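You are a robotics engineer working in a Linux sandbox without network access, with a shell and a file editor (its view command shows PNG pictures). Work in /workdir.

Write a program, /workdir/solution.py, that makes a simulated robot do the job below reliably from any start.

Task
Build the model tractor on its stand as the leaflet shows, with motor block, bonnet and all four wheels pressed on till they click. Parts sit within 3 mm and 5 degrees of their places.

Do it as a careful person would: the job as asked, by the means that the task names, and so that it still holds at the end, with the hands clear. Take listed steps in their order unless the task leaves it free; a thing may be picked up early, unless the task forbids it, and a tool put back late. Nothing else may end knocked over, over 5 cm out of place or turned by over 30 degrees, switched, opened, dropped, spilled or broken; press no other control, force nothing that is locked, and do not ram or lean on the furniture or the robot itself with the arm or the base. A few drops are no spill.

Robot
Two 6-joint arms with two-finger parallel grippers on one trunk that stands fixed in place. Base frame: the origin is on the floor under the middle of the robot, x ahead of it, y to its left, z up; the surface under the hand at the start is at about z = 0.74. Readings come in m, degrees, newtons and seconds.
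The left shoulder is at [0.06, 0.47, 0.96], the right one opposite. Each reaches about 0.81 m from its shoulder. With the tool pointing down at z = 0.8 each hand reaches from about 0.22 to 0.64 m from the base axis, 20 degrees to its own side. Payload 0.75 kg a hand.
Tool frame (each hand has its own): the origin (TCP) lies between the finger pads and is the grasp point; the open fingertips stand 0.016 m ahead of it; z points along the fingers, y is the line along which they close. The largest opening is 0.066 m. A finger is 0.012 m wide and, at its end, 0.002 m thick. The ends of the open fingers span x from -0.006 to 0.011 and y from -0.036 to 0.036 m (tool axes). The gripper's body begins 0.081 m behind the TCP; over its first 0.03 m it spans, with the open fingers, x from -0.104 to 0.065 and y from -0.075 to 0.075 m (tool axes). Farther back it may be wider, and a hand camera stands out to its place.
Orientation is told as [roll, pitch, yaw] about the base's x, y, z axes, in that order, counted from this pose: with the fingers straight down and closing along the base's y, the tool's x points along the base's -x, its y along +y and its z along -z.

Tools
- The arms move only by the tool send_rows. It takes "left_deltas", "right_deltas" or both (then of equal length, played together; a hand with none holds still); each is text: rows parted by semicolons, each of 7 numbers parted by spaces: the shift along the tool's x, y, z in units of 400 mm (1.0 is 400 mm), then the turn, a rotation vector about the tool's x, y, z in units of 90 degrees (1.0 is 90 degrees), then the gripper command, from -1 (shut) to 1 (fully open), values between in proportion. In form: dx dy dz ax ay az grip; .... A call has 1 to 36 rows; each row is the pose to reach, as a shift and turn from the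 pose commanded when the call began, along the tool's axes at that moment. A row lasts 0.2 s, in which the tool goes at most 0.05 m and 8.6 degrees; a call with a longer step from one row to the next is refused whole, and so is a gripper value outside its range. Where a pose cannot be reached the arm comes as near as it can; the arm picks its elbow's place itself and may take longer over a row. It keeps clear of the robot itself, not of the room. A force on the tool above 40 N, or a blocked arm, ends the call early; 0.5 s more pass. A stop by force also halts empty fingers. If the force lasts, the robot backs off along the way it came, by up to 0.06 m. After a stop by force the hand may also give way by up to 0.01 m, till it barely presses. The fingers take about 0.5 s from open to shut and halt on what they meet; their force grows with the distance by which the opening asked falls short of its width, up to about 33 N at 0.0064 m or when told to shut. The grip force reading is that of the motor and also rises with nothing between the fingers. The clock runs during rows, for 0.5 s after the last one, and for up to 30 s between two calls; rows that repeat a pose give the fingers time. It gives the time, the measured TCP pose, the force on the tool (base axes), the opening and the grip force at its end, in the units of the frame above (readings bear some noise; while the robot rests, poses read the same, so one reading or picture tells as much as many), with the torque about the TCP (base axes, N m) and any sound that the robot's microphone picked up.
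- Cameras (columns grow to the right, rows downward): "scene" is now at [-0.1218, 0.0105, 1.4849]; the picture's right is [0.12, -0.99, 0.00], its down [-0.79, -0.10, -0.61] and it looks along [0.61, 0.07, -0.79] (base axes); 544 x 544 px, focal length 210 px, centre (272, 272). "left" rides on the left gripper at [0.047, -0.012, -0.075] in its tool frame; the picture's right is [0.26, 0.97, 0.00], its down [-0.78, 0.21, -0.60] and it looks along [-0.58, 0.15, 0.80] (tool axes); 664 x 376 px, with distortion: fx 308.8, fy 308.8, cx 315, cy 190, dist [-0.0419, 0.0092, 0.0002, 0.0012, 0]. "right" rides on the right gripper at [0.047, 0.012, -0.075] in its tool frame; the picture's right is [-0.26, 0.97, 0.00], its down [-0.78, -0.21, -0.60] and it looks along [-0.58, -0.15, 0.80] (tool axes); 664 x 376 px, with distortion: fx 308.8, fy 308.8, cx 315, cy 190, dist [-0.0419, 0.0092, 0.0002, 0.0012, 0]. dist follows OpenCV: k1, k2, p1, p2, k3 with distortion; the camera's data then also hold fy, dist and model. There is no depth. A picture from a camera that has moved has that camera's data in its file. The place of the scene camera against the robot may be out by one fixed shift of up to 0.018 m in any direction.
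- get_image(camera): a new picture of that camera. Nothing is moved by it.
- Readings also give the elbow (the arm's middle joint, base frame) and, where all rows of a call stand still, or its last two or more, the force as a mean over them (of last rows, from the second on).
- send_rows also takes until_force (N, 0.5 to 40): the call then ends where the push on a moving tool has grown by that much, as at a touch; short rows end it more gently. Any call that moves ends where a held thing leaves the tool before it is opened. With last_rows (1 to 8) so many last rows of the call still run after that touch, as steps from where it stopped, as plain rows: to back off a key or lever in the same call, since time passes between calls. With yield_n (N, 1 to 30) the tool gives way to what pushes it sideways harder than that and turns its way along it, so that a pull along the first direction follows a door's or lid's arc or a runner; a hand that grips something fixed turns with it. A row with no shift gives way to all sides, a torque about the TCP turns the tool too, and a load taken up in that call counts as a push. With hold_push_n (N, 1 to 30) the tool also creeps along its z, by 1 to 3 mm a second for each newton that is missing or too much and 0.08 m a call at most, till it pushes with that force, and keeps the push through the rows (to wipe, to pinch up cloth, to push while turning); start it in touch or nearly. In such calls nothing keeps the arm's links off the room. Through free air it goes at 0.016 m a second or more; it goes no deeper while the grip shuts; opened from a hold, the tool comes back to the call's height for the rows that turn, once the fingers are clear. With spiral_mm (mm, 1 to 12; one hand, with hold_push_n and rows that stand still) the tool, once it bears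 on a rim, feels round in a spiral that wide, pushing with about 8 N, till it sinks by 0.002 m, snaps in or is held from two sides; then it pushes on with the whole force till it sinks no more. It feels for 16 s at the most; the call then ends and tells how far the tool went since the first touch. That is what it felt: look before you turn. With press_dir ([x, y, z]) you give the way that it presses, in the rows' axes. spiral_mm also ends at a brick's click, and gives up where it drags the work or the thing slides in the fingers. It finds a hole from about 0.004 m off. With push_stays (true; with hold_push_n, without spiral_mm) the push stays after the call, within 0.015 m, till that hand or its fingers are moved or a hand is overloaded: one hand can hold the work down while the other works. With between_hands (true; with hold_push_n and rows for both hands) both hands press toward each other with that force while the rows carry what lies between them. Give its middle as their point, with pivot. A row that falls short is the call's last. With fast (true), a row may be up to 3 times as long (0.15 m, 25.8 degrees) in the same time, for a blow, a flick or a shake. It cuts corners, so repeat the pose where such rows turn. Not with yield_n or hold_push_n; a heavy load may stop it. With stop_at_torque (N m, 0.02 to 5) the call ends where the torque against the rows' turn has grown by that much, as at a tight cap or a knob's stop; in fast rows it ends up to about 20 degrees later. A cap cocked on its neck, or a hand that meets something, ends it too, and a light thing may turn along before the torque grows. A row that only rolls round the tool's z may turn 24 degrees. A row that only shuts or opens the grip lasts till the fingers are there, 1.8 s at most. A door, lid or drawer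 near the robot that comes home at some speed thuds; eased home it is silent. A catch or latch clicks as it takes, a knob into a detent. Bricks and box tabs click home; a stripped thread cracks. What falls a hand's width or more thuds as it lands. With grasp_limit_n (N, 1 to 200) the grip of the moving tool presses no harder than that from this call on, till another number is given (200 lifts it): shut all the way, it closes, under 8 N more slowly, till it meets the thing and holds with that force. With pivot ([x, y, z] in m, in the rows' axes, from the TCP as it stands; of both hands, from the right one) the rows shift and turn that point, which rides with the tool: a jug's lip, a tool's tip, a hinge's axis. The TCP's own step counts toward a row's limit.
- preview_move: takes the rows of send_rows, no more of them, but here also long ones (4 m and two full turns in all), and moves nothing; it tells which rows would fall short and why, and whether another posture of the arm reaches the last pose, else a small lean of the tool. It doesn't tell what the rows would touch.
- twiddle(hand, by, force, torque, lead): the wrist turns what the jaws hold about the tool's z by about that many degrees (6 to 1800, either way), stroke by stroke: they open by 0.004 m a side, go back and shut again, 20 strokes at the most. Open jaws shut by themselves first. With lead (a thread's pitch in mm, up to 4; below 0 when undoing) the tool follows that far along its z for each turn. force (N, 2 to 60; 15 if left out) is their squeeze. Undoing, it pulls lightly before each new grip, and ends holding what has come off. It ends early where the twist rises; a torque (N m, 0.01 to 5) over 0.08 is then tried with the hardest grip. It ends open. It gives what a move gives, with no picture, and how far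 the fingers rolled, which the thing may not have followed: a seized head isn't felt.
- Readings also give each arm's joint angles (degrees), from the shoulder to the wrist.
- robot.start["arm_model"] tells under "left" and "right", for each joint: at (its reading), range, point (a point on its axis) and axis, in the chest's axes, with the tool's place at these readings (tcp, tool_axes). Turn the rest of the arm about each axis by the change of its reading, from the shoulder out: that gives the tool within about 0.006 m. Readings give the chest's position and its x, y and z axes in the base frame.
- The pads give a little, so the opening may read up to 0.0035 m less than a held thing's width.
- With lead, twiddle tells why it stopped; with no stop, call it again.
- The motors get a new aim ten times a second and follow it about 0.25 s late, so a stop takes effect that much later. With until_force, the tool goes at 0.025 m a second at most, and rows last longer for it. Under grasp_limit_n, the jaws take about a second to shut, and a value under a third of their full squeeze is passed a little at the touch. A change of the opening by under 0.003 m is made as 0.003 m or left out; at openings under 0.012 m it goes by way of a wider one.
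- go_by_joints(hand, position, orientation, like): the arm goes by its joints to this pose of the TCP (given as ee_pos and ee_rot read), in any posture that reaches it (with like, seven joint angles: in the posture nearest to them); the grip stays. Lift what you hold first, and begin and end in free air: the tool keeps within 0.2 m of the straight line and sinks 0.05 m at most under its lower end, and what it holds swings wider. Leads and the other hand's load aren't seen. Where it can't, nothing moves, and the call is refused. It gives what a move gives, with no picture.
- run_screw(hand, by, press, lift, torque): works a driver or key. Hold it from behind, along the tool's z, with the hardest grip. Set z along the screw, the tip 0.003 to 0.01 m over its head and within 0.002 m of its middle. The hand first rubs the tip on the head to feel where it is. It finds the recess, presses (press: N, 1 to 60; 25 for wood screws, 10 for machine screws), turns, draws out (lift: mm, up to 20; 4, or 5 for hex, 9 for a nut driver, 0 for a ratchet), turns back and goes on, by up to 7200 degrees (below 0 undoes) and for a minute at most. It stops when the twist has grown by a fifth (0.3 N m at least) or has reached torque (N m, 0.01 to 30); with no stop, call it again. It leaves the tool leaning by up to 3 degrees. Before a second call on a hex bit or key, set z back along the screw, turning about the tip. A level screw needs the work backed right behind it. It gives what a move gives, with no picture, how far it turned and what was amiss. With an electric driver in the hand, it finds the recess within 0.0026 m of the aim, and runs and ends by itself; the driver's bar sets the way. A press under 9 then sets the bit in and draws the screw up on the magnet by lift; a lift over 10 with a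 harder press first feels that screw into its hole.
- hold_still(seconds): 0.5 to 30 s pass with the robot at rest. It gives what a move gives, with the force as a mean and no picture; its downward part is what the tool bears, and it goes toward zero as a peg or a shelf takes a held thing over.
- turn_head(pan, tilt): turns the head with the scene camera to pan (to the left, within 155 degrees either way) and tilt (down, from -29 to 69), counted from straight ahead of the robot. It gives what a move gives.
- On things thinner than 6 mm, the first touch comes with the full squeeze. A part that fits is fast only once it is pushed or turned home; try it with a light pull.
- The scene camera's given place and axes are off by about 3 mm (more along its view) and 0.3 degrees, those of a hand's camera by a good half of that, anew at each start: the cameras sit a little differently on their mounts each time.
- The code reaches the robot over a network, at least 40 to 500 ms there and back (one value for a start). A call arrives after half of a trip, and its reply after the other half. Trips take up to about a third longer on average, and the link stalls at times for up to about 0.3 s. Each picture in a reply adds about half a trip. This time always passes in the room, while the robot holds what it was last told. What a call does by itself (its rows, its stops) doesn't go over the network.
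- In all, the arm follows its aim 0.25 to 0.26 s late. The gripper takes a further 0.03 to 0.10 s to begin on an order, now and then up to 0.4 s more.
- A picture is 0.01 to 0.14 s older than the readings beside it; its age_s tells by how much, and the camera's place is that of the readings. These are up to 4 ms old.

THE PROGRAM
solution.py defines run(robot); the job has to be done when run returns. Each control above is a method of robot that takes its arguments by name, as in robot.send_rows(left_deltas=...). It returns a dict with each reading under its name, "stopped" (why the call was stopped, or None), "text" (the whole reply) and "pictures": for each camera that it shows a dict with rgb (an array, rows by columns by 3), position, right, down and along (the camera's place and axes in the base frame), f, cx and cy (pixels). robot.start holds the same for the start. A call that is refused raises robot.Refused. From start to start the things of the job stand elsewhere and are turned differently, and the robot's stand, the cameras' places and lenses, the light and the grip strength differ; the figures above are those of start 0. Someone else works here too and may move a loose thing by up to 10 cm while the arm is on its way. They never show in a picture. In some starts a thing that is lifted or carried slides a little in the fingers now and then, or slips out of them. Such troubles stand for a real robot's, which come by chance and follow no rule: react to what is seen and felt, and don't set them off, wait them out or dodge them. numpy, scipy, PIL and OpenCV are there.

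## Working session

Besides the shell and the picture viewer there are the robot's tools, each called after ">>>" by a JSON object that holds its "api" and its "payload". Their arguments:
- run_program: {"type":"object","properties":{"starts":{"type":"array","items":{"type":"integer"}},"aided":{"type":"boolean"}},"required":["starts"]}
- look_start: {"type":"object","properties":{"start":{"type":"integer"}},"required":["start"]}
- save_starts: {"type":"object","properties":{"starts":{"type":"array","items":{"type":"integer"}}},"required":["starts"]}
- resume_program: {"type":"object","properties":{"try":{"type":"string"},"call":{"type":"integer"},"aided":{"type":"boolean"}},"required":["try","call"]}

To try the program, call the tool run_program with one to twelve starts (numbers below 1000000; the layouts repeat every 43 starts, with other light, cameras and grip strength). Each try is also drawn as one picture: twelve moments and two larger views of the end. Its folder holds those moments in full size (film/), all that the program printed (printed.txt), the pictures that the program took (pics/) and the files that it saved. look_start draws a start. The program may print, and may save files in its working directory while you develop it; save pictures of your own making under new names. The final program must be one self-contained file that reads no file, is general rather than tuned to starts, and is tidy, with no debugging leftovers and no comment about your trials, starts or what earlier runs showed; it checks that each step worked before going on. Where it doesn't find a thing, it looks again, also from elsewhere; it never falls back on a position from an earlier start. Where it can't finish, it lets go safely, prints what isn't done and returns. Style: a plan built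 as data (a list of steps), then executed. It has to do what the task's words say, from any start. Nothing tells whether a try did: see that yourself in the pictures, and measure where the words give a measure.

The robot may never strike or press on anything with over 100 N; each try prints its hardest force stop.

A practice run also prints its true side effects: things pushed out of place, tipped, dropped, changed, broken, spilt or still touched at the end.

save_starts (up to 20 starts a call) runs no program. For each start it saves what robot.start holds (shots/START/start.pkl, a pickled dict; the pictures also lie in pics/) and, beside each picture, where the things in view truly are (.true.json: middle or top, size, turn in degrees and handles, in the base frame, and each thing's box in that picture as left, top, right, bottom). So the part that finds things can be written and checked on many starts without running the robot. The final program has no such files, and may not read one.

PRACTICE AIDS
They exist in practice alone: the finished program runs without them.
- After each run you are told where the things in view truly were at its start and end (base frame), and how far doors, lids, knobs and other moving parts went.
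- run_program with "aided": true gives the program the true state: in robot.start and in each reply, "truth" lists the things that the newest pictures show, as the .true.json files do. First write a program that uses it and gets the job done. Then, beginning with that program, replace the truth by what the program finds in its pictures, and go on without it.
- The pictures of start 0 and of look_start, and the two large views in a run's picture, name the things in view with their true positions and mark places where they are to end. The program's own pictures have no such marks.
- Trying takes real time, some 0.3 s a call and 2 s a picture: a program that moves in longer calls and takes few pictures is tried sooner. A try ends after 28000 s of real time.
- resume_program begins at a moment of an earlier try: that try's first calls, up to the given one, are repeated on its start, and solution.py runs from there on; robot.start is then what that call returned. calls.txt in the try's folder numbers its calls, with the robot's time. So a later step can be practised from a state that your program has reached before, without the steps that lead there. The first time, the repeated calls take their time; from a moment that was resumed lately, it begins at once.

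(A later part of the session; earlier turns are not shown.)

```bash
cd /workdir && cat src/a_geom.py src/b_solids.py src/c0_colours.py
```

```text
"""Builds the model tractor on its stand. Lengths are in mm, poses are 4 x 4 matrices."""
import copy
import itertools
from dataclasses import dataclass, replace
from functools import cached_property, lru_cache

import cv2
import numpy as np
from scipy.spatial import ConvexHull
from scipy.spatial.transform import Rotation

# ---------------------------------------------------------------- geometry

X, Y, Z = np.eye(3)


def pose(rotation=np.eye(3), place=(0, 0, 0)):
    matrix = np.eye(4)
    matrix[:3, :3], matrix[:3, 3] = rotation, place
    return matrix


def shift(x=0.0, y=0.0, z=0.0):
    return pose(place=(x, y, z))


def exp_rot(vector):
    return cv2.Rodrigues(np.asarray(vector, float))[0]


def log_rot(rotation):
    return Rotation.from_matrix(rotation[:3, :3]).as_rotvec()


def turn(axis, degrees):
    return pose(exp_rot(np.asarray(axis, float) * np.radians(degrees)))


def inverse(matrix):
    return pose(matrix[:3, :3].T, -matrix[:3, :3].T @ matrix[:3, 3])


def apply(matrix, points):
    return np.asarray(points, float) @ matrix[:3, :3].T + matrix[:3, 3]


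def unit(vectors):
    return vectors / np.maximum(np.linalg.norm(vectors, axis=-1, keepdims=True), 1e-9)


def twist(vector):
    """The pose for a shift and a rotation vector, given as six numbers."""
    return pose(exp_rot(vector[3:6]), vector[:3])


def untwist(matrix):
    return np.r_[matrix[:3, 3], log_rot(matrix)]


def apart(a, b):
    """Distance and angle in degrees between two poses."""
    step = untwist(inverse(a) @ b)
    return np.linalg.norm(step[:3]), np.degrees(np.linalg.norm(step[3:]))


def squared_up(axes, place):
    u, _, v = np.linalg.svd(np.array(axes, float).T)
    return pose(u @ v, place)


def swing(a, b):
    """The shortest turn that takes direction a to direction b."""
    axis = np.cross(a, b)
    if np.linalg.norm(axis) < 1e-9:
        axis = np.cross(a, X if abs(a[0]) < 0.9 else Y) * 1e-6
    return pose(exp_rot(unit(axis) * np.arctan2(np.linalg.norm(np.cross(a, b)), np.dot(a, b))))


def angle(a, b):
    return np.degrees(np.arccos(np.clip(np.dot(unit(a), unit(b)), -1, 1)))


def heading(matrix):
    return np.degrees(np.arctan2(matrix[1, 0], matrix[0, 0]))


def wrap(degrees):
    return (degrees + 180) % 360 - 180




def adjoint(matrix):
    """Carries a twist from the axes of a pose into the axes in which that pose is given."""
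    rotation = matrix[:3, :3]
    return np.block([[rotation, np.cross(matrix[:3, 3], rotation.T).T], [np.zeros((3, 3)), rotation]])


def spread(mm, degrees):
    """The covariance of a twist; each of the two may be one number or three."""
    return np.diag(np.r_[np.broadcast_to(mm, 3), np.radians(np.broadcast_to(degrees, 3))] ** 2)


def moved(matrix, step):
    return shift(*step) @ matrix


def between(a, b, share):
    return a @ twist(untwist(inverse(a) @ b) * share)
# ---------------------------------------------------------------- solid models


@dataclass
class Solid:
    """A convex body lofted through rings of corners and grown by a radius."""
    rings: np.ndarray
    colour: str
    radius: float = 0.0
    creased: bool = True

    def at(self, matrix):
        return Solid(apply(matrix, self.rings), self.colour, self.radius, self.creased)


def box(x0, x1, y0, y1, z0, z1, colour, radius=0.0):
    (x0, x1), (y0, y1), (z0, z1) = [(min(p) + radius, max(p) - radius) for p in ((x0, x1), (y0, y1), (z0, z1))]
    rings = [[(x0, y0, z), (x1, y0, z), (x1, y1, z), (x0, y1, z)] for z in (z0, z1)]
    return Solid(np.array(rings, float), colour, radius, min(x1 - x0, y1 - y0, z1 - z0) + 2 * radius > 1.5)


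def lathe(foot, axis, profile, colour, sides=14):
    """A round body about an axis through foot; profile lists (height, radius)."""
    around = np.arange(sides) * 2 * np.pi / sides
    grow = 2 / (1 + np.cos(np.pi / sides))
    rings = [np.c_[grow * r * np.cos(around), grow * r * np.sin(around), np.full(sides, h)] for h, r in profile]
    thick = abs(profile[-1][0] - profile[0][0]) > 1.5
    return Solid(np.array(rings), colour, 0.0, thick).at(shift(*foot) @ swing(Z, unit(np.array(axis, float))))


def rod(start, end, radius, colour):
    step = np.subtract(end, start).astype(float)
    solid = lathe(start, step, [(0, radius), (np.linalg.norm(step), radius)], colour, 10)
    solid.creased = False
    return solid


def prism(outline, y0, y1, colour, radius=0.0):
    """A convex outline in x and z, drawn out along y."""
    return Solid(np.array([[(x, y, z) for x, z in outline] for y in (y0, y1)], float), colour, radius)


def peg(x, y, z, radius=2.5, height=8.0, axis=Z):
    return lathe((x, y, z), axis, [(0, radius), (height - 2.5, radius), (height, radius * 0.55)], 'steel', 12)


def spot(place, axis, radius, colour, sides=14):
    return lathe(place, axis, [(0, radius), (0.15, radius)], colour, sides)


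class Model:
    """Solids made ready for ray casting and for finding their visible edges."""

    def __init__(self, solids):
        self.solids = solids
        self.planes, ends, sides, owner, count = [], [], [], [], 0
        for index, solid in enumerate(solids):
            rings = solid.rings
            levels, n = rings.shape[:2]
            following = np.roll(rings, -1, 1)
            bands = np.cross(following[1:] - rings[:-1], rings[1:] - following[:-1]).reshape(-1, 3)
            caps = np.cross(rings[[0, -1]], following[[0, -1]]).sum(1)
            normals = unit(np.vstack([bands, caps]))
            middles = np.vstack([(rings[:-1] + following[:-1] + rings[1:] + following[1:]).reshape(-1, 3) / 4,
                                 rings[[0, -1]].mean(1)])
            normals *= np.where(((middles - rings.mean((0, 1))) * normals).sum(1) < 0, -1, 1)[:, None]
            self.planes.append((normals, (normals * middles).sum(1) + solid.radius))
            corner = np.arange(levels * n).reshape(levels, n)
            face = np.vstack([np.full(n, len(bands)), corner[:-1], np.full(n, len(bands) + 1)])
            ends.append(count + np.c_[np.r_[corner.ravel(), corner[:-1].ravel()],
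                                      np.r_[np.roll(corner, -1, 1).ravel(), corner[1:].ravel()]])
            sides.append(normals[np.c_[np.r_[face[:-1].ravel(), corner[:-1].ravel()],
                                       np.r_[face[1:].ravel(), np.roll(corner[:-1], 1, 1).ravel()]]])
            owner.append(np.full(len(ends[-1]), index))
            count += levels * n
        self.corners = np.vstack([s.rings.reshape(-1, 3) for s in solids])
        self.ends, self.sides, self.owner = np.vstack(ends), np.vstack(sides), np.concatenate(owner)
        self.radii = np.array([s.radius for s in solids])
        self.colours = np.array([COLOUR_NAMES.index(s.colour) for s in solids])
        self.creased = (np.array([s.creased for s in solids])[self.owner]
                        & ((self.sides[:, 0] * self.sides[:, 1]).sum(1) < 0.5))
        self.middles = np.array([s.rings.mean((0, 1)) for s in solids])
        self.reaches = self.radii + [np.linalg.norm(s.rings - m, axis=2).max() for s, m in zip(solids, self.middles)]
        self.middle = (self.corners.min(0) + self.corners.max(0)) / 2
        self.reach = np.linalg.norm(self.corners - self.middle, axis=1).max()
        sharp = np.flatnonzero(self.creased)
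        for side in (0, 1):
            beside = (self.corners[self.ends[sharp]].mean(1) - self.sides[sharp, 1 - side] * 0.3
                      + self.sides[sharp, side] * (0.2 + self.radii[self.owner[sharp], None]))
            self.creased[sharp[self.distance(beside) < 0]] = False

    def cast(self, eye, rays, skip=None):
        """Depth, solid and surface normal where each unit ray first meets the model."""
        depth, hit, normal = np.full(len(rays), np.inf), np.full(len(rays), -1), np.zeros((len(rays), 3))
        offsets = self.middles - eye
        near = offsets @ rays.T > np.sqrt(np.maximum((offsets ** 2).sum(1) - self.reaches ** 2, 0))[:, None]
        near[(offsets ** 2).sum(1) < self.reaches ** 2] = True
        if skip is not None:
            near[skip, np.arange(len(rays))] = False
        for index in np.flatnonzero(near.any(1)):
            which = np.flatnonzero(near[index])
            normals, heights = self.planes[index]
            slope = normals @ rays[which].T + 1e-12
            reach = (heights - normals @ eye)[:, None] / slope
            entries = np.where(slope < 0, reach, -np.inf)
            enter = entries.max(0)
            nearer = (enter < np.where(slope > 0, reach, np.inf).min(0)) & (enter > 0) & (enter < depth[which])
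            which = which[nearer]
            depth[which], hit[which], normal[which] = enter[nearer], index, normals[entries[:, nearer].argmax(0)]
        return depth, hit, normal

    def edges(self, eye, spacing):
        """Points on the outlines and creases seen from eye, spacing radians apart, hidden or not."""
        a, b = self.corners[self.ends[:, 0]], self.corners[self.ends[:, 1]]
        sight = (a + b) / 2 - eye
        distance = np.linalg.norm(sight, axis=1)
        facing = np.einsum('eij,ej->ei', self.sides, sight) / distance[:, None]
        outline = (facing[:, 0] < 0) != (facing[:, 1] < 0)
        usable = outline | (self.creased & (facing.max(1) < -0.15))
        length = np.linalg.norm(np.cross(b - a, sight), axis=1) / distance ** 2 * usable
        total = np.cumsum(length)
        marks = np.arange(spacing / 2, total[-1], spacing)
        edge = np.searchsorted(total, marks)
        share = 1 - (total[edge] - marks) / length[edge]
        along = (b - a)[edge]
        points = a[edge] + along * share[:, None]
        bisector = unit(self.sides[edge].sum(1))
        across = unit(np.cross(along, points - eye))
        across *= np.where((across * bisector).sum(1) < 0, -1, 1)[:, None]
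        points += np.where(outline[edge, None], across, bisector) * self.radii[self.owner[edge], None]
        return points, across, outline[edge], edge, share

    def distance(self, points):
        """For each point about how far it lies outside the model (below zero inside)."""
        gaps = np.linalg.norm(points[:, None] - self.middles, axis=2) - self.reaches
        result = np.full(len(points), 15.0)
        for index in np.flatnonzero((gaps < 15).any(0)):
            which = np.flatnonzero(gaps[:, index] < 15)
            normals, heights = self.planes[index]
            result[which] = np.minimum(result[which], (points[which] @ normals.T - heights).max(1))
        return result

    @cached_property
    def main_colour(self):
        return np.bincount(self.colours, [ConvexHull(s.rings.reshape(-1, 3)).area for s in self.solids]).argmax()

    @cached_property
    def hull(self):
        ways = unit(np.array(list(itertools.product((-1, 0, 1), repeat=3)), float))
        return ConvexHull(np.vstack([(s.rings.reshape(-1, 1, 3) + ways * s.radius).reshape(-1, 3) for s in self.solids]))

    @cached_property
    def extremes(self):
        return self.hull.points[self.hull.vertices]

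    @cached_property
    def shell(self):
        """Points all over the model's surface."""
        a, b = self.corners[self.ends[:, 0]], self.corners[self.ends[:, 1]]
        a, b = (end + unit(self.sides.sum(1)) * self.radii[self.owner, None] for end in (a, b))
        edges = np.vstack([np.linspace(p, q, 2 + int(np.linalg.norm(q - p) / 2.5)) for p, q in zip(a, b)])
        axes = [np.arange(low + 1, high, 4.0) for low, high in zip(edges.min(0), edges.max(0))]
        grid = np.array(np.meshgrid(*axes)).reshape(3, -1).T
        points = np.vstack([edges[self.distance(edges) > -0.5], grid[abs(self.distance(grid) + 2) < 2]])
        return points[np.unique(np.rint(points / 2), axis=0, return_index=True)[1]]
# ---------------------------------------------------------------- what the things look like

# Log brightness, log red over green and log green over blue against the table's white: mean and spread of each.
COLOURS = {
    'blue': (-0.75, 0.45, -0.09, 0.06, -0.26, 0.07),
    'frame': (-0.75, 0.50, 0.00, 0.035, -0.05, 0.045),
    'black': (-1.40, 0.45, 0.07, 0.07, 0.05, 0.10),
    'steel': (-0.60, 0.55, 0.02, 0.11, 0.05, 0.10),
    'teal': (-0.80, 0.45, -0.70, 0.30, -0.02, 0.06),
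    'grey': (-0.52, 0.35, 0.035, 0.045, 0.01, 0.07),
    'cream': (-0.45, 0.42, 0.10, 0.05, 0.25, 0.08),
    'yellow': (-0.60, 0.45, 0.29, 0.10, 0.90, 0.25),
    'brown': (-1.08, 0.40, 0.44, 0.11, 0.22, 0.11),
    'red': (-0.85, 0.40, 0.75, 0.16, 0.45, 0.18),
    'copper': (-1.05, 0.35, 0.40, 0.14, 0.28, 0.16),
    'orange': (-0.55, 0.35, 0.30, 0.18, 0.38, 0.22),
    'bars': (-1.00, 0.50, 0.11, 0.08, 0.20, 0.15),
    'pipe': (-0.70, 0.35, 0.06, 0.07, 0.07, 0.11),
    'table': (-0.05, 0.35, 0.00, 0.025, 0.00, 0.035),
    'wood': (-0.18, 0.35, 0.15, 0.035, 0.24, 0.055),
}
COLOUR_NAMES = list(COLOURS)
COLOUR_MEANS = np.array(list(COLOURS.values()), np.float32)[:, 0::2]
COLOUR_SPREADS = np.array(list(COLOURS.values()), np.float32)[:, 1::2]


COLOUR_PEAKS = (COLOUR_SPREADS[-1].prod() / COLOUR_SPREADS.prod(1)) ** 0.25
```

```bash
cd /workdir && cat src/c1_models.py src/f_kit.py
```

```text
# ---------------------------------------------------------------- the kit
# The tractor's axes: x to its front, y to its left, z up from the table under the middle of the stand.
# Each part has its origin on its socket face and goes on along its own -z.

SIDES = (1, -1)


def slab(x0, x1, half_width, z0, z1, colour, radius=0.0):
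    return box(x0, x1, -half_width, half_width, z0, z1, colour, radius)


def socket(x, y, radius=2.7):
    return spot((x, y, 0), -Z, radius, 'black', 10)


def tube(points, radius, colour):
    return [rod(a, b, radius, colour) for a, b in zip(points, points[1:])]


def chassis():
    solids = [slab(-105.0, 105.0, 62.0, 0, 8.0, 'blue', 0.4), slab(-9, 75.9, 12.9, 52.8, 66.0, 'frame', 1),
              slab(73, 96.5, 12.0, 48.6, 56.0, 'frame', 0.8), slab(-93.3, -8.7, 15.2, 52.1, 80.2, 'frame', 2.8),
              slab(-105.4, -93, 4.8, 56.0, 59.0, 'black', 0.5), slab(54.3, 62.3, 33.0, 44.0, 52.0, 'frame', 0.8),
              peg(5.0, 0, 66), peg(41.0, 0, 66, 4.0), peg(-54.6, 0, 80), peg(-66.6, 0, 80)]
    for x in (-61.0, 26.0):
        solids += [lathe((x, 0, 8), Z, [(0, 11.3), (4.8, 6.0)], 'steel', 20), rod((x, 0, 12), (x, 0, 53), 5.8, 'steel')]
    for side in SIDES:
        out = side * Y
        solids += [box(-75.0, -47.0, side * 13, side * 34.7, 74.3, 80.2, 'frame', 0.8),
                   box(-32.8, -8.4, side * 15, side * 32.5, 57.5, 59.9, 'black', 0.4),
                   lathe((-61, 0, 66), out, [(15, 10.7), (35.0, 8.0)], 'frame', 18),
                   lathe((-61, 0, 66), out, [(35, 6.0), (37.3, 6.0)], 'steel', 18),
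                   lathe((58.3, 0, 48), out, [(32, 5.9), (34.3, 5.9)], 'steel', 18),
                   peg(-61, side * 37.3, 66, 3, 17.2, out), peg(58.3, side * 34.3, 48, 3, 11.3, out)]
        solids += [peg(x, side * y, z) for x, y, z in ((64.3, 7.1, 66), (87.7, 6.6, 56), (-20.0, 6.8, 80),
                                                       (-86.3, 9.1, 80), (-69.1, 27.3, 80), (-53.0, 27.3, 80))]
    return solids


def motor():
    solids = [slab(-28.8, 28.8, 11.9, 0, 22.0, 'grey', 1.2), slab(-26.6, 26.6, 9.7, 20, 30.0, 'grey', 1.2),
              peg(15.0, 0, 30, 3.0), peg(-15.0, 0, 30, 2.0), socket(18, 0, 4.1), socket(-18, 0),
              rod((-20.8, 11.8, 19.1), (20.8, 11.8, 19.1), 2.1, 'copper'),
              rod((-23.7, 11.2, 7.0), (-8.0, 11.2, 7.0), 3.0, 'black'), rod((15.9, 11.3, 3.1), (15.9, 11.3, 12.4), 2.7, 'cream')]
    return solids + [rod((x, 11.8, 19), (x, 11.8, 25.2), 1.5, 'copper') for x in np.linspace(-19.3, 19.3, 4)]


def grille():
    solids = [slab(-7.7, 7.7, 15.0, 0, 30.0, 'cream', 1.2), slab(7.5, 8.6, 11.8, 3.2, 27.2, 'bars')]
    for side in SIDES:
        solids += [lathe((0, side * 18.2, 21.0), X, [(2.2, 0.7), (5.4, 3.3), (8.1, 3.6)], 'black'), socket(0, side * 7.1)]
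    return solids


COLUMN = shift(-4.9, 0, 30) @ turn(Y, -24.2) @ shift(z=6.1)


def dash():
    column = [lathe((0, 0, 0), Z, [(-8, 4.1), (0, 4.1)], 'black'), peg(0, 0, 0)]
    return [slab(-9.9, 9.9, 14.9, 0, 30.0, 'teal', 1.8), slab(-10.3, -9.9, 11.9, 17.2, 26.8, 'bars'),
            lathe((4.6, -8.7, 30), Z, [(0, 2.0), (1.6, 2.0)], 'steel'), socket(0, 6.8), socket(0, -6.8),
            *(solid.at(COLUMN) for solid in column)]


def bonnet():
    def section(x, half_width, height, radius):
        shoulder = [(x, half_width - radius + radius * np.cos(t), height - radius + radius * np.sin(t))
                    for t in np.radians([0, 30, 60, 90])]
        half = [(x, half_width, 0)] + shoulder
        return half + [(x, -y, z) for x, y, z in half[::-1]]

    sections = [section(-40.5, 16.0, 14.0, 5.6), section(34.0, 16.0, 14.0, 5.6), section(37.3, 15.5, 13.2, 5.6),
                section(39.7, 14.2, 11.0, 4.5), section(40.5, 12.4, 8.0, 2.8)]
    stripes = [box(-36.0, 32.0, side * 15.9, side * 16.4, 3.0, 5.5, 'cream') for side in SIDES]
    return [Solid(np.array(sections, float), 'teal'), peg(-16.3, -4.6, 14), peg(18.7, 4.6, 14),
            socket(6.5, 0, 3.2), socket(-23.5, 0, 2.2), *stripes]


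def wheel(radius, width, rim, bevel):
    tread = [(0, radius - bevel), (bevel, radius), (width - bevel, radius), (width, radius - bevel)]
    return [lathe((0, 0, 0), Z, tread, 'black', 36), spot((0, 0, 0), -Z, rim, 'cream', 28),
            spot((0, 0, width), Z, rim, 'cream', 28), spot((0, 0, -0.2), -Z, 3.1, 'black')]


def rear_wheel():
    return wheel(41.8, 21.0, 27.0, 4.0)


def front_wheel():
    return wheel(23.9, 13.0, 15.5, 2.6)


def ballast():
    plates = [box(-8.9, 8.9, y - 2.3, y + 2.3, 0, 17.8, 'yellow', 0.6) for y in np.linspace(-14.7, 14.7, 6)]
    return plates + [slab(-8.2, 8.2, 16, 0, 16.2, 'yellow'), socket(0, 6.6), socket(0, -6.6)]


def seat():
    back = slab(-2.5, 2.5, 13.8, 0, 17.0, 'brown', 1.9).at(shift(-12.3, 0, 18.0) @ turn(Y, -2.6))
    return [slab(-11.4, 11.4, 7.9, 0, 12.5, 'black', 0.8), slab(-13.1, 13.2, 15.0, 12.5, 18.6, 'brown', 2.5), back,
            socket(6, 0), socket(-6, 0)]


def mudguard():
    outer, inner = ([(r * np.sin(t), r * np.cos(t) - 13.8) for t in np.radians(np.linspace(-35.5, 35.5, 9))]
                    for r in (48.2, 46.6))
    roof = [prism([inner[i], outer[i], outer[i + 1], inner[i + 1]], 7.1, 24.6, 'teal') for i in range(8)]
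    return [box(-13.9, 13.9, -7.1, 7.1, 0, 14.6, 'teal', 1), prism(inner + [(12.5, 0), (-12.5, 0)], 7.1, 8.9, 'teal'),
            lathe((0, 15.7, 34.4), Z, [(0, 1.9), (1.6, 1.9)], 'orange'), socket(8, 0), socket(-8, 0), *roof]


def roll_bar():
    half = [(16.1, 10), (16.1, 34.0), (21.6, 46.5), (21.6, 70.8), (19.8, 75.2), (15.4, 77.0)]
    points = [(0, y, z) for y, z in half] + [(0, -y, z) for y, z in half[::-1]]
    return [slab(-5.0, 5.0, 19.1, 0, 10.8, 'black', 0.6), *tube(points, 2.8, 'black')]


def steering_wheel():
    rim = [(14.7 * np.cos(t), 14.7 * np.sin(t), 15.4) for t in np.linspace(0, 2 * np.pi, 19)]
    return [lathe((0, 0, 0), Z, [(0, 4.9), (11.7, 4.9)], 'black', 16), *tube(rim, 1.5, 'black')]


def air_cleaner():
    return [lathe((0, 0, 0), Z, [(0, 5.8), (15.2, 5.8)], 'red', 18), socket(0, 0),
            lathe((0, 0, 0), Z, [(15.1, 7.9), (20.4, 7.9), (21.4, 5.5), (22.0, 2)], 'red', 18)]


def exhaust():
    return [lathe((0, 0, 0), Z, [(0, 6.1), (27.4, 6.1), (30.9, 2.5)], 'pipe', 16),
            lathe((0, 0, 0), Z, [(30.9, 2.5), (47.6, 2.5)], 'pipe'), socket(0, 0)]


def fingers(gap):
    """Both fingers in the tool's axes."""
    tip, middle, root = ([(x0, inner, z), (x1, inner, z), (x1, outer, z), (x0, outer, z)] for z, x0, x1, inner, outer in
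                         ((16.4, -2.0, 8.0, 0, 1.7), (-30, -18.5, 17.6, 4.5, 21.3), (-70, -33.0, 26.1, 8.3, 34.5)))
    finger = [Solid(np.array([tip, middle]), 'black'), Solid(np.array([middle, root]), 'black'),
              lathe((15.2, 6, -53.2), Y, [(0, 13.3), (18.9, 13.3)], 'black', 16)]
    return [solid.at(np.diag([1, side, 1, 1]) @ shift(y=gap / 2)) for side in SIDES for solid in finger]


def hand(gap):
    """Fingers, rail, camera, motor housing and wrist."""
    return fingers(gap) + [slab(-36, 36, 78, -135, -70, 'black'), slab(25, 68, 28, -92, -60, 'black'),
                           slab(-108, -30, 35, -160, -81, 'black'), slab(-38, 38, 38, -240, -130, 'black')]


# ---------------------------------------------------------------- the parts and how they can be held


FINGERTIP = np.array([3.0, 0, 16.4])


@dataclass(eq=False)
class Grasp:
    """The tool's pose in the part's axes, the width that the fingers meet, and how much is to be said against it."""
    tool: np.ndarray
    width: float
    cost: float


@dataclass(eq=False)
class Kind:
    """grips: (middle, closing axis, width, cost). turns: how many turns about its z leave the part looking the same."""
    name: str
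    model: Model
    grips: list
    turns: int = 1
    travel: float = 8.0
    clicks: bool = False

    @cached_property
    def likenesses(self):
        return np.array([turn(Z, 360 * count / self.turns) for count in range(self.turns)])

    @cached_property
    def grasps(self):
        grasps = []
        for (middle, axis, width, cost), side, degrees, (depth, shallow) in itertools.product(
                self.grips, SIDES, range(0, 360, 15), ((7.0, 0), (2.5, 8), (-2.0, 20))):
            along = apply(turn(axis, degrees), X if axis is Z else Z)
            tool = pose(np.array([np.cross(side * axis, along), side * axis, along]).T, middle) @ shift(*Z * depth - FINGERTIP)
            body = apply(inverse(tool), self.model.shell)
            if hand_model(width).distance(body).min() > -1.2 and all(
                    hand_model(min(WIDEST, width + 8)).distance(body + Z * back).min() > 1.5 for back in (10, 22)):
                grasps.append(Grasp(tool, width, cost + shallow))
        return grasps

    @cached_property
    def centre_of_mass(self):
        axes = [np.linspace(low, high, 25) for low, high in zip(self.model.extremes.min(0), self.model.extremes.max(0))]
        grid = np.array(np.meshgrid(*axes)).reshape(3, -1).T
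        return grid[self.model.distance(grid) < 0].mean(0)

    @cached_property
    def rests(self):
        """The turns in which the part can lie on a table, each with the angle by which it may be tipped."""
        ways = unit(np.array([[np.cos(t), np.sin(t)] for t in np.radians(np.arange(0, 360, 5))]))
        rests = []
        for down in np.vstack([np.eye(3), -np.eye(3), self.model.hull.equations[:, :3]]):
            lying = swing(down, -Z)
            points = apply(lying, self.model.extremes - self.centre_of_mass)
            rise = points[:, 2] - points[:, 2].min()
            margin = (points[rise < 0.4, :2] @ ways.T).max(0).min()
            rests.append((lying, np.degrees(np.arctan2(margin, -points[:, 2].min()))))
        distinct = []
        for lying, tipping in sorted(rests, key=lambda rest: -rest[1] - 3 * (abs(rest[0][2, :3]).max() > 0.9999)):
            if tipping > 4.5 and all(angle(lying[2, :3], (known @ like)[2, :3]) > 25
                                   for known, _ in distinct for like in self.likenesses):
                distinct.append((lying, tipping))
        return distinct

    @cached_property
    def flips(self):
        """The turns about its middle after which the part fills much the same space and may be mistaken for itself."""
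        body = self.model.shell[::5]
        turns = [shift(*self.centre_of_mass) @ pose(turned) @ shift(*-self.centre_of_mass)
                 for turned in Rotation.create_group('O').as_matrix()]
        return self.unlike([flip for flip in turns if np.mean(self.model.distance(apply(flip, body)) > 3) < 0.25], 10)

    def unlike(self, poses, degrees):
        """Leaves out each pose that is turned like an earlier one."""
        kept, limit = [], 1 + 2 * np.cos(np.radians(degrees))
        for where in poses:
            likes = (where @ self.likenesses)[:, :3, :3]
            if all((likes * other[:3, :3]).sum((1, 2)).max() < limit for other in kept):
                kept.append(where)
        return kept

    def standing(self, turned, x, y, floor):
        """The pose with that turn in which the part's middle is over x, y and it touches the floor."""
        middle = apply(turned, self.model.middle)
        return shift(x - middle[0], y - middle[1], floor - apply(turned, self.model.extremes)[:, 2].min()) @ turned


ROUND = 24

CHASSIS = Kind('chassis', Model(chassis()), [((-19, 0, 71), Y, 30, 0), ((8, 0, 61), Y, 26, 0)])
MOTOR = Kind('motor block', Model(motor()), [((2, 0, 17), Y, 27, 0), ((0, 0, 12), X, 58, 25), ((0, 0, 15), Z, 30, 0)], clicks=True)
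GRILLE = Kind('grille', Model(grille()), [((-3, 0, 17), Y, 30, 0), ((0, 0, 17), X, 17, 0), ((0, 0, 15), Z, 30, 0)])
DASH = Kind('dash', Model(dash()), [((0, 0, 18), Y, 30, 0), ((0, 0, 18), X, 20, 0)])
BONNET = Kind('bonnet', Model(bonnet()), [((-5, 0, 4.5), Y, 33, 0), ((0, 0, 7), Z, 14, 0)], clicks=True)
REAR_WHEEL = Kind('rear wheel', Model(rear_wheel()), [((30, 0, 10.5), Z, 21, 0)], ROUND, 17.2, True)
FRONT_WHEEL = Kind('front wheel', Model(front_wheel()), [((0, 0, 6.5), Y, 48, 0), ((14, 0, 6.5), Z, 13, 10)], ROUND, 11.3, True)
BALLAST = Kind('ballast', Model(ballast()), [((0, 0, 10), Y, 34, 0), ((0, 0, 10), X, 18, 0), ((0, 0, 9), Z, 18, 0)], 2)
SEAT = Kind('seat', Model(seat()), [((-2, 0, 17), Y, 30, 0), ((0, 0, 12), X, 27, 20)])
MUDGUARD = Kind('mudguard', Model(mudguard()), [((0, -2, 10), X, 28, 0), ((0, 16, 26), X, 56, 15), ((0, 16, 32), Y, 18, 15)])
ROLL_BAR = Kind('roll bar', Model(roll_bar()), [((0, 0, 58), Y, 49, 0), ((0, 0, 6), Y, 38, 0), ((0, 0, 6), X, 10, 0)], 2)
STEERING_WHEEL = Kind('steering wheel', Model(steering_wheel()), [((0, 0, 15), Y, 33, 0)], ROUND)
AIR_CLEANER = Kind('air cleaner', Model(air_cleaner()), [((0, 0, 17), Y, 16, 0)], ROUND)
EXHAUST = Kind('exhaust', Model(exhaust()), [((0, 0, 19), Y, 12, 0)], ROUND)
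EASIEST_FIRST = [REAR_WHEEL, FRONT_WHEEL, BONNET, MUDGUARD, DASH, BALLAST, AIR_CLEANER, SEAT, MOTOR, ROLL_BAR, STEERING_WHEEL,
                 GRILLE, EXHAUST]


class Thing(Frame):
    """The chassis or one part."""

    def __init__(self, belief, kind):
        super().__init__(belief, None, np.eye(4), spread(1, 1))
        self.kind, self.model, self.found, self.fitted = kind, kind.model, False, False
        self.held_gap = 0.0

    @property
    def middle(self):
        return apply(self.pose, self.model.middle)

    @property
    def level(self):
        """The base's axes at the thing's middle."""
        return shift(*self.middle)
```

```bash
cd /workdir && cat src/d_vision.py src/g_space.py
```

```text
# ---------------------------------------------------------------- pictures

TABLE, BOARD = 740.0, 749.0


class Picture:
    """A camera picture with its lens, its colours measured against white, and where it was taken from."""

    def __init__(self, data):
        self.rgb = np.asarray(data['rgb'], np.float32)
        self.height, self.width = self.rgb.shape[:2]
        self.focal = data['f']
        self.matrix = np.array([[data['f'], 0, data['cx']], [0, data.get('fy', data['f']), data['cy']], [0, 0, 1.0]])
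        self.lens = np.array(data.get('dist', np.zeros(5)), float)
        self.read_pose = squared_up([data['right'], data['down'], data['along']], np.array(data['position']) * 1000)
        self.pose = self.read_pose
        self.white = np.full(3, 200.0, np.float32)
        self.blocked = np.full((self.height, self.width), np.inf, np.float32)

    def project(self, points):
        """Pixels of points given in the camera's axes."""
        flat = points[..., :2] / np.maximum(points[..., 2:], 1.0)
        x, y = flat[..., 0], flat[..., 1]
        k1, k2, p1, p2, k3 = self.lens
        r = np.minimum(x * x + y * y, 3.0)
        swell = 1 + r * (k1 + r * (k2 + r * k3))
        bent = np.stack([x * swell + 2 * p1 * x * y + p2 * (r + 2 * x * x),
                         y * swell + 2 * p2 * x * y + p1 * (r + 2 * y * y)], -1)
        return bent * self.matrix.diagonal()[:2] + self.matrix[:2, 2]

    def rays(self, pixels):
        flat = cv2.undistortPoints(np.asarray(pixels, float).reshape(-1, 1, 2), self.matrix, self.lens)[:, 0]
        return unit(np.c_[flat, np.ones(len(flat))])

    def shows(self, pixels, distance=1000.0, margin=3):
        """Which pixels lie in the picture and, at that distance, are not behind anything known."""
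        u = np.clip(np.rint(pixels[..., 0]).astype(int), 0, self.width - 1)
        v = np.clip(np.rint(pixels[..., 1]).astype(int), 0, self.height - 1)
        inside = (u >= margin) & (u < self.width - margin) & (v >= margin) & (v < self.height - margin)
        return inside & (self.blocked[v, u] > distance)

    def block(self, model, where):
        """Notes how far away a known thing is in each pixel that it covers."""
        in_camera = inverse(self.pose) @ where
        corners = self.project(apply(in_camera, model.corners))
        left, top = np.maximum(corners.min(0) - 8, 0).astype(int)
        right, bottom = np.minimum(corners.max(0) + 8, (self.width, self.height)).astype(int)
        if right > left + 2 and bottom > top + 2 and apply(in_camera, model.corners)[:, 2].max() > 0:
            grid = np.mgrid[top:bottom:2, left:right:2][::-1].transpose(1, 2, 0) + 0.5
            depth = model.cast(inverse(in_camera)[:3, 3], self.rays(grid) @ in_camera[:3, :3])[0].astype(np.float32)
            depth = depth.reshape(grid.shape[:2]).repeat(2, 0).repeat(2, 1)[:bottom - top, :right - left]
            patch = self.blocked[top:bottom, left:right]
            np.minimum(patch, cv2.erode(depth, np.ones((5, 5))), out=patch)

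    def without(self, things):
        """A copy in which these things count as blocking the view."""
        picture = copy.copy(self)
        picture.blocked = self.blocked.copy()
        for thing in things:
            picture.block(thing.model, thing.pose)
        return picture

    def pixels_of(self, points):
        return self.project(apply(inverse(self.pose), points))

    def ground(self, pixels, height=TABLE):
        """Where the rays through these pixels meet a level plane."""
        rays = self.rays(pixels) @ self.pose[:3, :3].T
        return self.pose[:3, 3] + rays * ((height - self.pose[2, 3]) / np.minimum(rays[:, 2:], -0.01))

    def grid(self, step):
        return np.mgrid[step // 2:self.height:step, step // 2:self.width:step][::-1].transpose(1, 2, 0)

    def sample(self, pixels):
        return cv2.remap(self.rgb, pixels.astype(np.float32), None, cv2.INTER_LINEAR, borderMode=cv2.BORDER_REPLICATE)

    def tones(self, rgb):
        """Log brightness and two log colour ratios against white."""
        r, g, b = np.moveaxis(np.log((rgb + 6) / (self.white + 6) + 0.03), -1, 0)
        return np.stack([(r + g + b) / 3, r - g, g - b], -1)


def likeness(tones, colours):
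    """From 0 to 1: how well tones fit the colours with these indices."""
    miss = (tones - COLOUR_MEANS[colours]) / COLOUR_SPREADS[colours]
    return (1 + (miss * miss).sum(-1) / 8) ** -3


def colour_evidence(tones):
    """For each colour, the log odds against the table and the boards."""
    fits = likeness(tones[..., None, :], np.arange(len(COLOURS))) * COLOUR_PEAKS
    return np.log((fits + 0.02) / (fits[..., -2:].max(-1, keepdims=True) + 0.02)).astype(np.float32)


@dataclass
class Edges:
    """Visible edge points of a model, in its own axes, with the colours on either side."""
    points: np.ndarray
    across: np.ndarray
    inner: np.ndarray
    outer: np.ndarray
    trust: np.ndarray
    source: tuple


def visible_edges(picture, model, in_camera, others=(), spacing=3.0):
    """others: (model, pose in the camera) of things that may hide the model or lie behind it."""
    eye = inverse(in_camera)[:3, 3]
    points, across, outline, edge, share = model.edges(eye, spacing / picture.focal)
    seen = apply(in_camera, points)
    keep = picture.shows(picture.project(seen), np.linalg.norm(seen, axis=1) - 1.5) & (seen[:, 2] > 25)
    points, across, outline, edge, share = (a[keep] for a in (points, across, outline, edge, share))
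    owner = model.owner[edge]
    rays = points + across * 0.2 - eye
    distance = np.linalg.norm(rays, axis=1)
    rays = unit(rays)
    depth, hit, normal = model.cast(eye, rays, owner)
    inner, outer = model.colours[owner], np.where(hit < 0, -1, model.colours[hit])
    for other, other_in_camera in others:
        relative = inverse(other_in_camera) @ in_camera
        other_depth, other_hit, _ = other.cast(apply(relative, eye), rays @ relative[:3, :3].T)
        outer = np.where(other_depth < depth, other.colours[other_hit], outer)
        depth = np.minimum(depth, other_depth)
    outer = np.where(outline, outer, inner)
    flush = np.einsum('eij,ej->ei', model.sides[edge], normal).max(1) > 0.9
    seam = outline & (outer == inner) & (depth < distance + 1.5) & flush
    keep = (depth > distance - 0.8 - model.radii[owner]) & ~seam
    trust = np.where(outer == inner, np.where(outline, 0.5, 0.35), 1.0)
    return Edges(points[keep], across[keep], inner[keep], outer[keep], trust[keep], (edge[keep], share[keep]))


def match_edges(picture, edges, in_camera, span):
    """Seeks each edge within span pixels across itself. Gives the offsets, their worth and their Jacobian."""
    seen = apply(in_camera, edges.points)
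    pixels = picture.project(seen)
    nudged = [picture.project(seen + axis * 0.01) for axis in in_camera[:3, :3].T]
    moves = (np.stack(nudged, -1) - pixels[..., None]) / 0.01
    sight = unit(edges.points - inverse(in_camera)[:3, 3])
    along = unit(np.einsum('nij,nj->ni', moves, np.cross(sight, edges.across)))
    normal = along[:, ::-1] * [1, -1]
    normal *= np.sign(np.einsum('ni,nij,nj->n', normal, moves, edges.across))[:, None]
    steps = np.arange(-span - 3, span + 4)
    line = pixels[:, None] + normal[:, None] * steps[:, None]
    rgb = sum(picture.sample(line + along[:, None] * side) for side in (-1.2, 0, 1.2)) / 3
    slope = np.linalg.norm(rgb[:, 2:] - rgb[:, :-2], axis=2)[:, 1:-1]
    before, here, after = slope[:, :-2], slope[:, 1:-1], slope[:, 2:]
    fine = 0.5 * (before - after) / np.minimum(before - 2 * here + after, -1e-6)
    offsets = steps[3:-3] + np.clip(fine, -0.5, 0.5)
    contrast = here / (rgb[:, 3:-3].mean(2) + 40)
    worth = contrast ** 2 / (contrast ** 2 + 0.15 ** 2) * ((here >= before) & (here > after))
    tones = picture.tones(rgb)
    inside = likeness(tones, edges.inner[:, None])
    outside = np.where(edges.outer[:, None] < 0, 1 - 0.8 * inside, likeness(tones, edges.outer[:, None]))
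    worth *= (0.1 + 0.9 * np.sqrt(inside[:, 1:-5])) * (0.1 + 0.9 * np.sqrt(outside[:, 5:-1]))
    worth *= picture.shows(line[:, 3:-3], np.linalg.norm(seen, axis=1)[:, None] - 1.5)
    best = (worth * np.exp(-(offsets / span) ** 2)).argmax(1)
    rows = np.arange(len(best))
    gradient = np.einsum('ni,nij->nj', normal, moves)
    return offsets[rows, best], worth[rows, best], np.c_[gradient, np.cross(edges.points, gradient)]


@dataclass
class Fit:
    """A model's pose in the camera, how firmly the edges hold it, and the share of them that was found."""
    in_camera: np.ndarray
    information: np.ndarray
    support: float
    edges: int


def fit_edges(picture, model, expected, covariance, spans, start=None, others=(), more_pictures=()):
    """Draws the model onto the picture's edges, held toward the expected pose by the covariance."""
    fit = Fit(expected if start is None else start, np.zeros((6, 6)), 0.0, 0)
    prior = np.linalg.inv(covariance)
    for span in spans:
        matches = []
        for view in (picture, *more_pictures):
            in_view = inverse(view.pose) @ picture.pose @ fit.in_camera
            edges = visible_edges(view, model, in_view, others)
            if len(edges.points) >= 8:
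                matches.append((*match_edges(view, edges, in_view, span), edges.trust))
        if not matches:
            return Fit(fit.in_camera, np.zeros((6, 6)), 0.0, 0)
        offsets, worth, jacobian, trust = map(np.concatenate, zip(*matches))
        worth = worth * trust
        pull = prior @ untwist(inverse(fit.in_camera) @ expected)
        step = np.zeros(6)
        for pass_number in range(1, 6):
            weights = worth / (1 + ((offsets - jacobian @ step) / max(0.8, span / pass_number)) ** 2) ** 2
            weights *= 2 / np.sqrt(1 + weights.sum() / 4)
            information = (jacobian.T * weights) @ jacobian
            step = np.linalg.solve(information + prior + spread(0.1, 60), (jacobian.T * weights) @ offsets + pull)
        found = worth * np.exp(-(offsets - jacobian @ step) ** 2 / 1.5)
        fit = Fit(fit.in_camera @ twist(step), information, found.sum() / trust.sum(), len(worth))
    return fit


# ---------------------------------------------------------------- searching a picture


def edge_field(image, scale):
    """Edge strength from 0 to 1 as a vector at twice the edge's angle."""
    across, down = (cv2.Sobel(image, cv2.CV_32F, dx, 1 - dx, scale=0.25) for dx in (1, 0))
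    strength = (across * across + down * down).sum(2) + scale ** 2
    return np.dstack([(across * across - down * down).sum(2), 2 * (across * down).sum(2)]) / strength[..., None]


class Window:
    """The picture round one line of sight, as evidence for each colour and for edges."""

    def __init__(self, picture, centre, half_width, cell):
        self.axes, self.cell = swing(Z, unit(centre)), float(cell)
        self.half, self.pitch = int(half_width / cell), cell / np.linalg.norm(centre)
        steps = np.arange(-self.half, self.half + 1) * self.pitch
        self.rays = apply(self.axes, unit(np.dstack([*np.meshgrid(steps, steps), np.ones((len(steps),) * 2)])))
        pixels = picture.project(self.rays * 1000)
        blurred = cv2.GaussianBlur(picture.rgb, (0, 0), max(0.5, 0.45 * self.pitch * picture.focal))
        rgb = cv2.remap(blurred, pixels.astype(np.float32), None, cv2.INTER_LINEAR)
        shown = cv2.erode(picture.shows(pixels, np.linalg.norm(centre) + 150).astype(np.float32), None)[..., None]
        self.evidence = colour_evidence(picture.tones(rgb)) * shown
        self.edges = cv2.GaussianBlur(edge_field(np.log(rgb + 40), 0.15) * shown, (0, 0), 0.7)

    def match(self, model, in_camera, slide=True):
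        """The best score for the model, slid across the window if asked, and its pose there."""
        middle = apply(in_camera, model.middle)
        reach = min(self.half, int(model.reach / np.linalg.norm(middle) / self.pitch) + 3) if slide else self.half
        if slide:
            in_camera = swing(unit(middle), self.axes[:3, 2]) @ in_camera
        rays = self.rays[self.half - reach:self.half + reach + 1, self.half - reach:self.half + reach + 1]
        _, hit, normal = model.cast(inverse(in_camera)[:3, 3], rays.reshape(-1, 3) @ in_camera[:3, :3])
        colour = np.where(hit < 0, -1, model.colours[hit]).reshape(rays.shape[:2])
        used = np.unique(model.colours)
        layers = (colour[..., None] == used).astype(np.float32)
        drawing = np.dstack([layers, 0.25 * normal.reshape(rays.shape) * (colour[..., None] >= 0)]).astype(np.float32)
        template = np.dstack([layers * self.cell ** 2, edge_field(drawing, 0.4) * self.cell * 12])
        image = np.dstack([self.evidence[..., used], self.edges])
        scores = sum(cv2.matchTemplate(image[..., i], template[..., i], cv2.TM_CCORR) for i in range(image.shape[2]))
        row, column = np.unravel_index(scores.argmax(), scores.shape)
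        return scores.max(), swing(self.axes[:3, 2], self.rays[row + reach, column + reach]) @ in_camera


# ---------------------------------------------------------------- free space

DOWN = pose(np.diag([-1.0, 1, -1]))
CELL = 3.0
CELLS = np.dstack(np.meshgrid(np.arange(160, 760, CELL), np.arange(-540, 540, CELL), indexing='ij'))


def cell_of(points):
    index = np.clip(np.rint((points[..., :2] - CELLS[0, 0]) / CELL), 0, np.array(CELLS.shape[:2]) - 1).astype(int)
    return index[..., 0], index[..., 1]


def pointing(azimuth, lean=0.0, roll=0.0):
    """The tool's turn: down, leaning toward the azimuth, then rolled about its own z."""
    return turn(Z, azimuth) @ turn(Y, -lean) @ DOWN @ turn(Z, roll)


def bearing(arm, point):
    return np.degrees(np.arctan2(*(point - arm.shoulder)[1::-1]))


class Space:
    """What a hand and its load must keep clear of: a cloud of points, a height for each cell and a far limit."""

    def __init__(self, clouds, floor, far):
        self.points, self.floor, self.far = np.vstack([np.zeros((0, 3))] + clouds), floor, far

    def room(self, model, where):
        """How far the model is from touching anything, up to 15 mm."""
        corners = apply(where, model.corners)
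        low, high = corners.min(0) - 15, corners.max(0) + 15
        near = self.points[((self.points > low) & (self.points < high)).all(1)]
        beyond = np.maximum(self.far - corners[:, 0] + 0.3 * (corners[:, 2] - TABLE), corners[:, 2] - 1080)
        return min(model.distance(apply(inverse(where), near)).min(initial=15), beyond.min(),
                   (corners[:, 2] - self.floor[cell_of(corners)]).min())

    def route(self, arm, goal, bodies):
        """Joint angles that lead to the goal, over the things if need be. bodies: (model, pose in the tool)."""
        def room(tool):
            return min(self.room(model, tool @ offset) for model, offset in bodies)

        def raised(tool, height):
            for inward in (0, 20, 45, 80):
                above = moved(tool, Z * max(0, height - tool[2, 3]) + unit((arm.shoulder - tool[:3, 3]) * [1, 1, 0]) * inward)
                if arm.reaches(above):
                    return above
            return tool

        start = arm.pose
        ends = room(start), room(goal)
        low = min(start[2, 3], goal[2, 3])
        best = -np.inf, None
        for height in (low, max(start[2, 3], goal[2, 3], low + 40), 910, 960, 1010, 1060):
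            corners = [arm.joints] + [arm.angles(tool) for tool in (raised(start, height), raised(goal, height), goal)]
            spare = np.inf
            for a, b in zip(corners, corners[1:]):
                for joints in np.linspace(a, b, 2 + int(abs(b - a).max() / 0.06))[1:]:
                    tool = arm.tool(joints)
                    wanted = min(12, *(end - 1 + 0.1 * apart(tool, at)[0] for end, at in zip(ends, (start, goal))))
                    spare = min(spare, room(tool) - wanted)
                    if spare < best[0]:
                        break
            best = max(best, (spare, corners[1:]), key=lambda option: option[0])
            if spare >= 0:
                break
        return best[1] if best[0] > -4 else None
```

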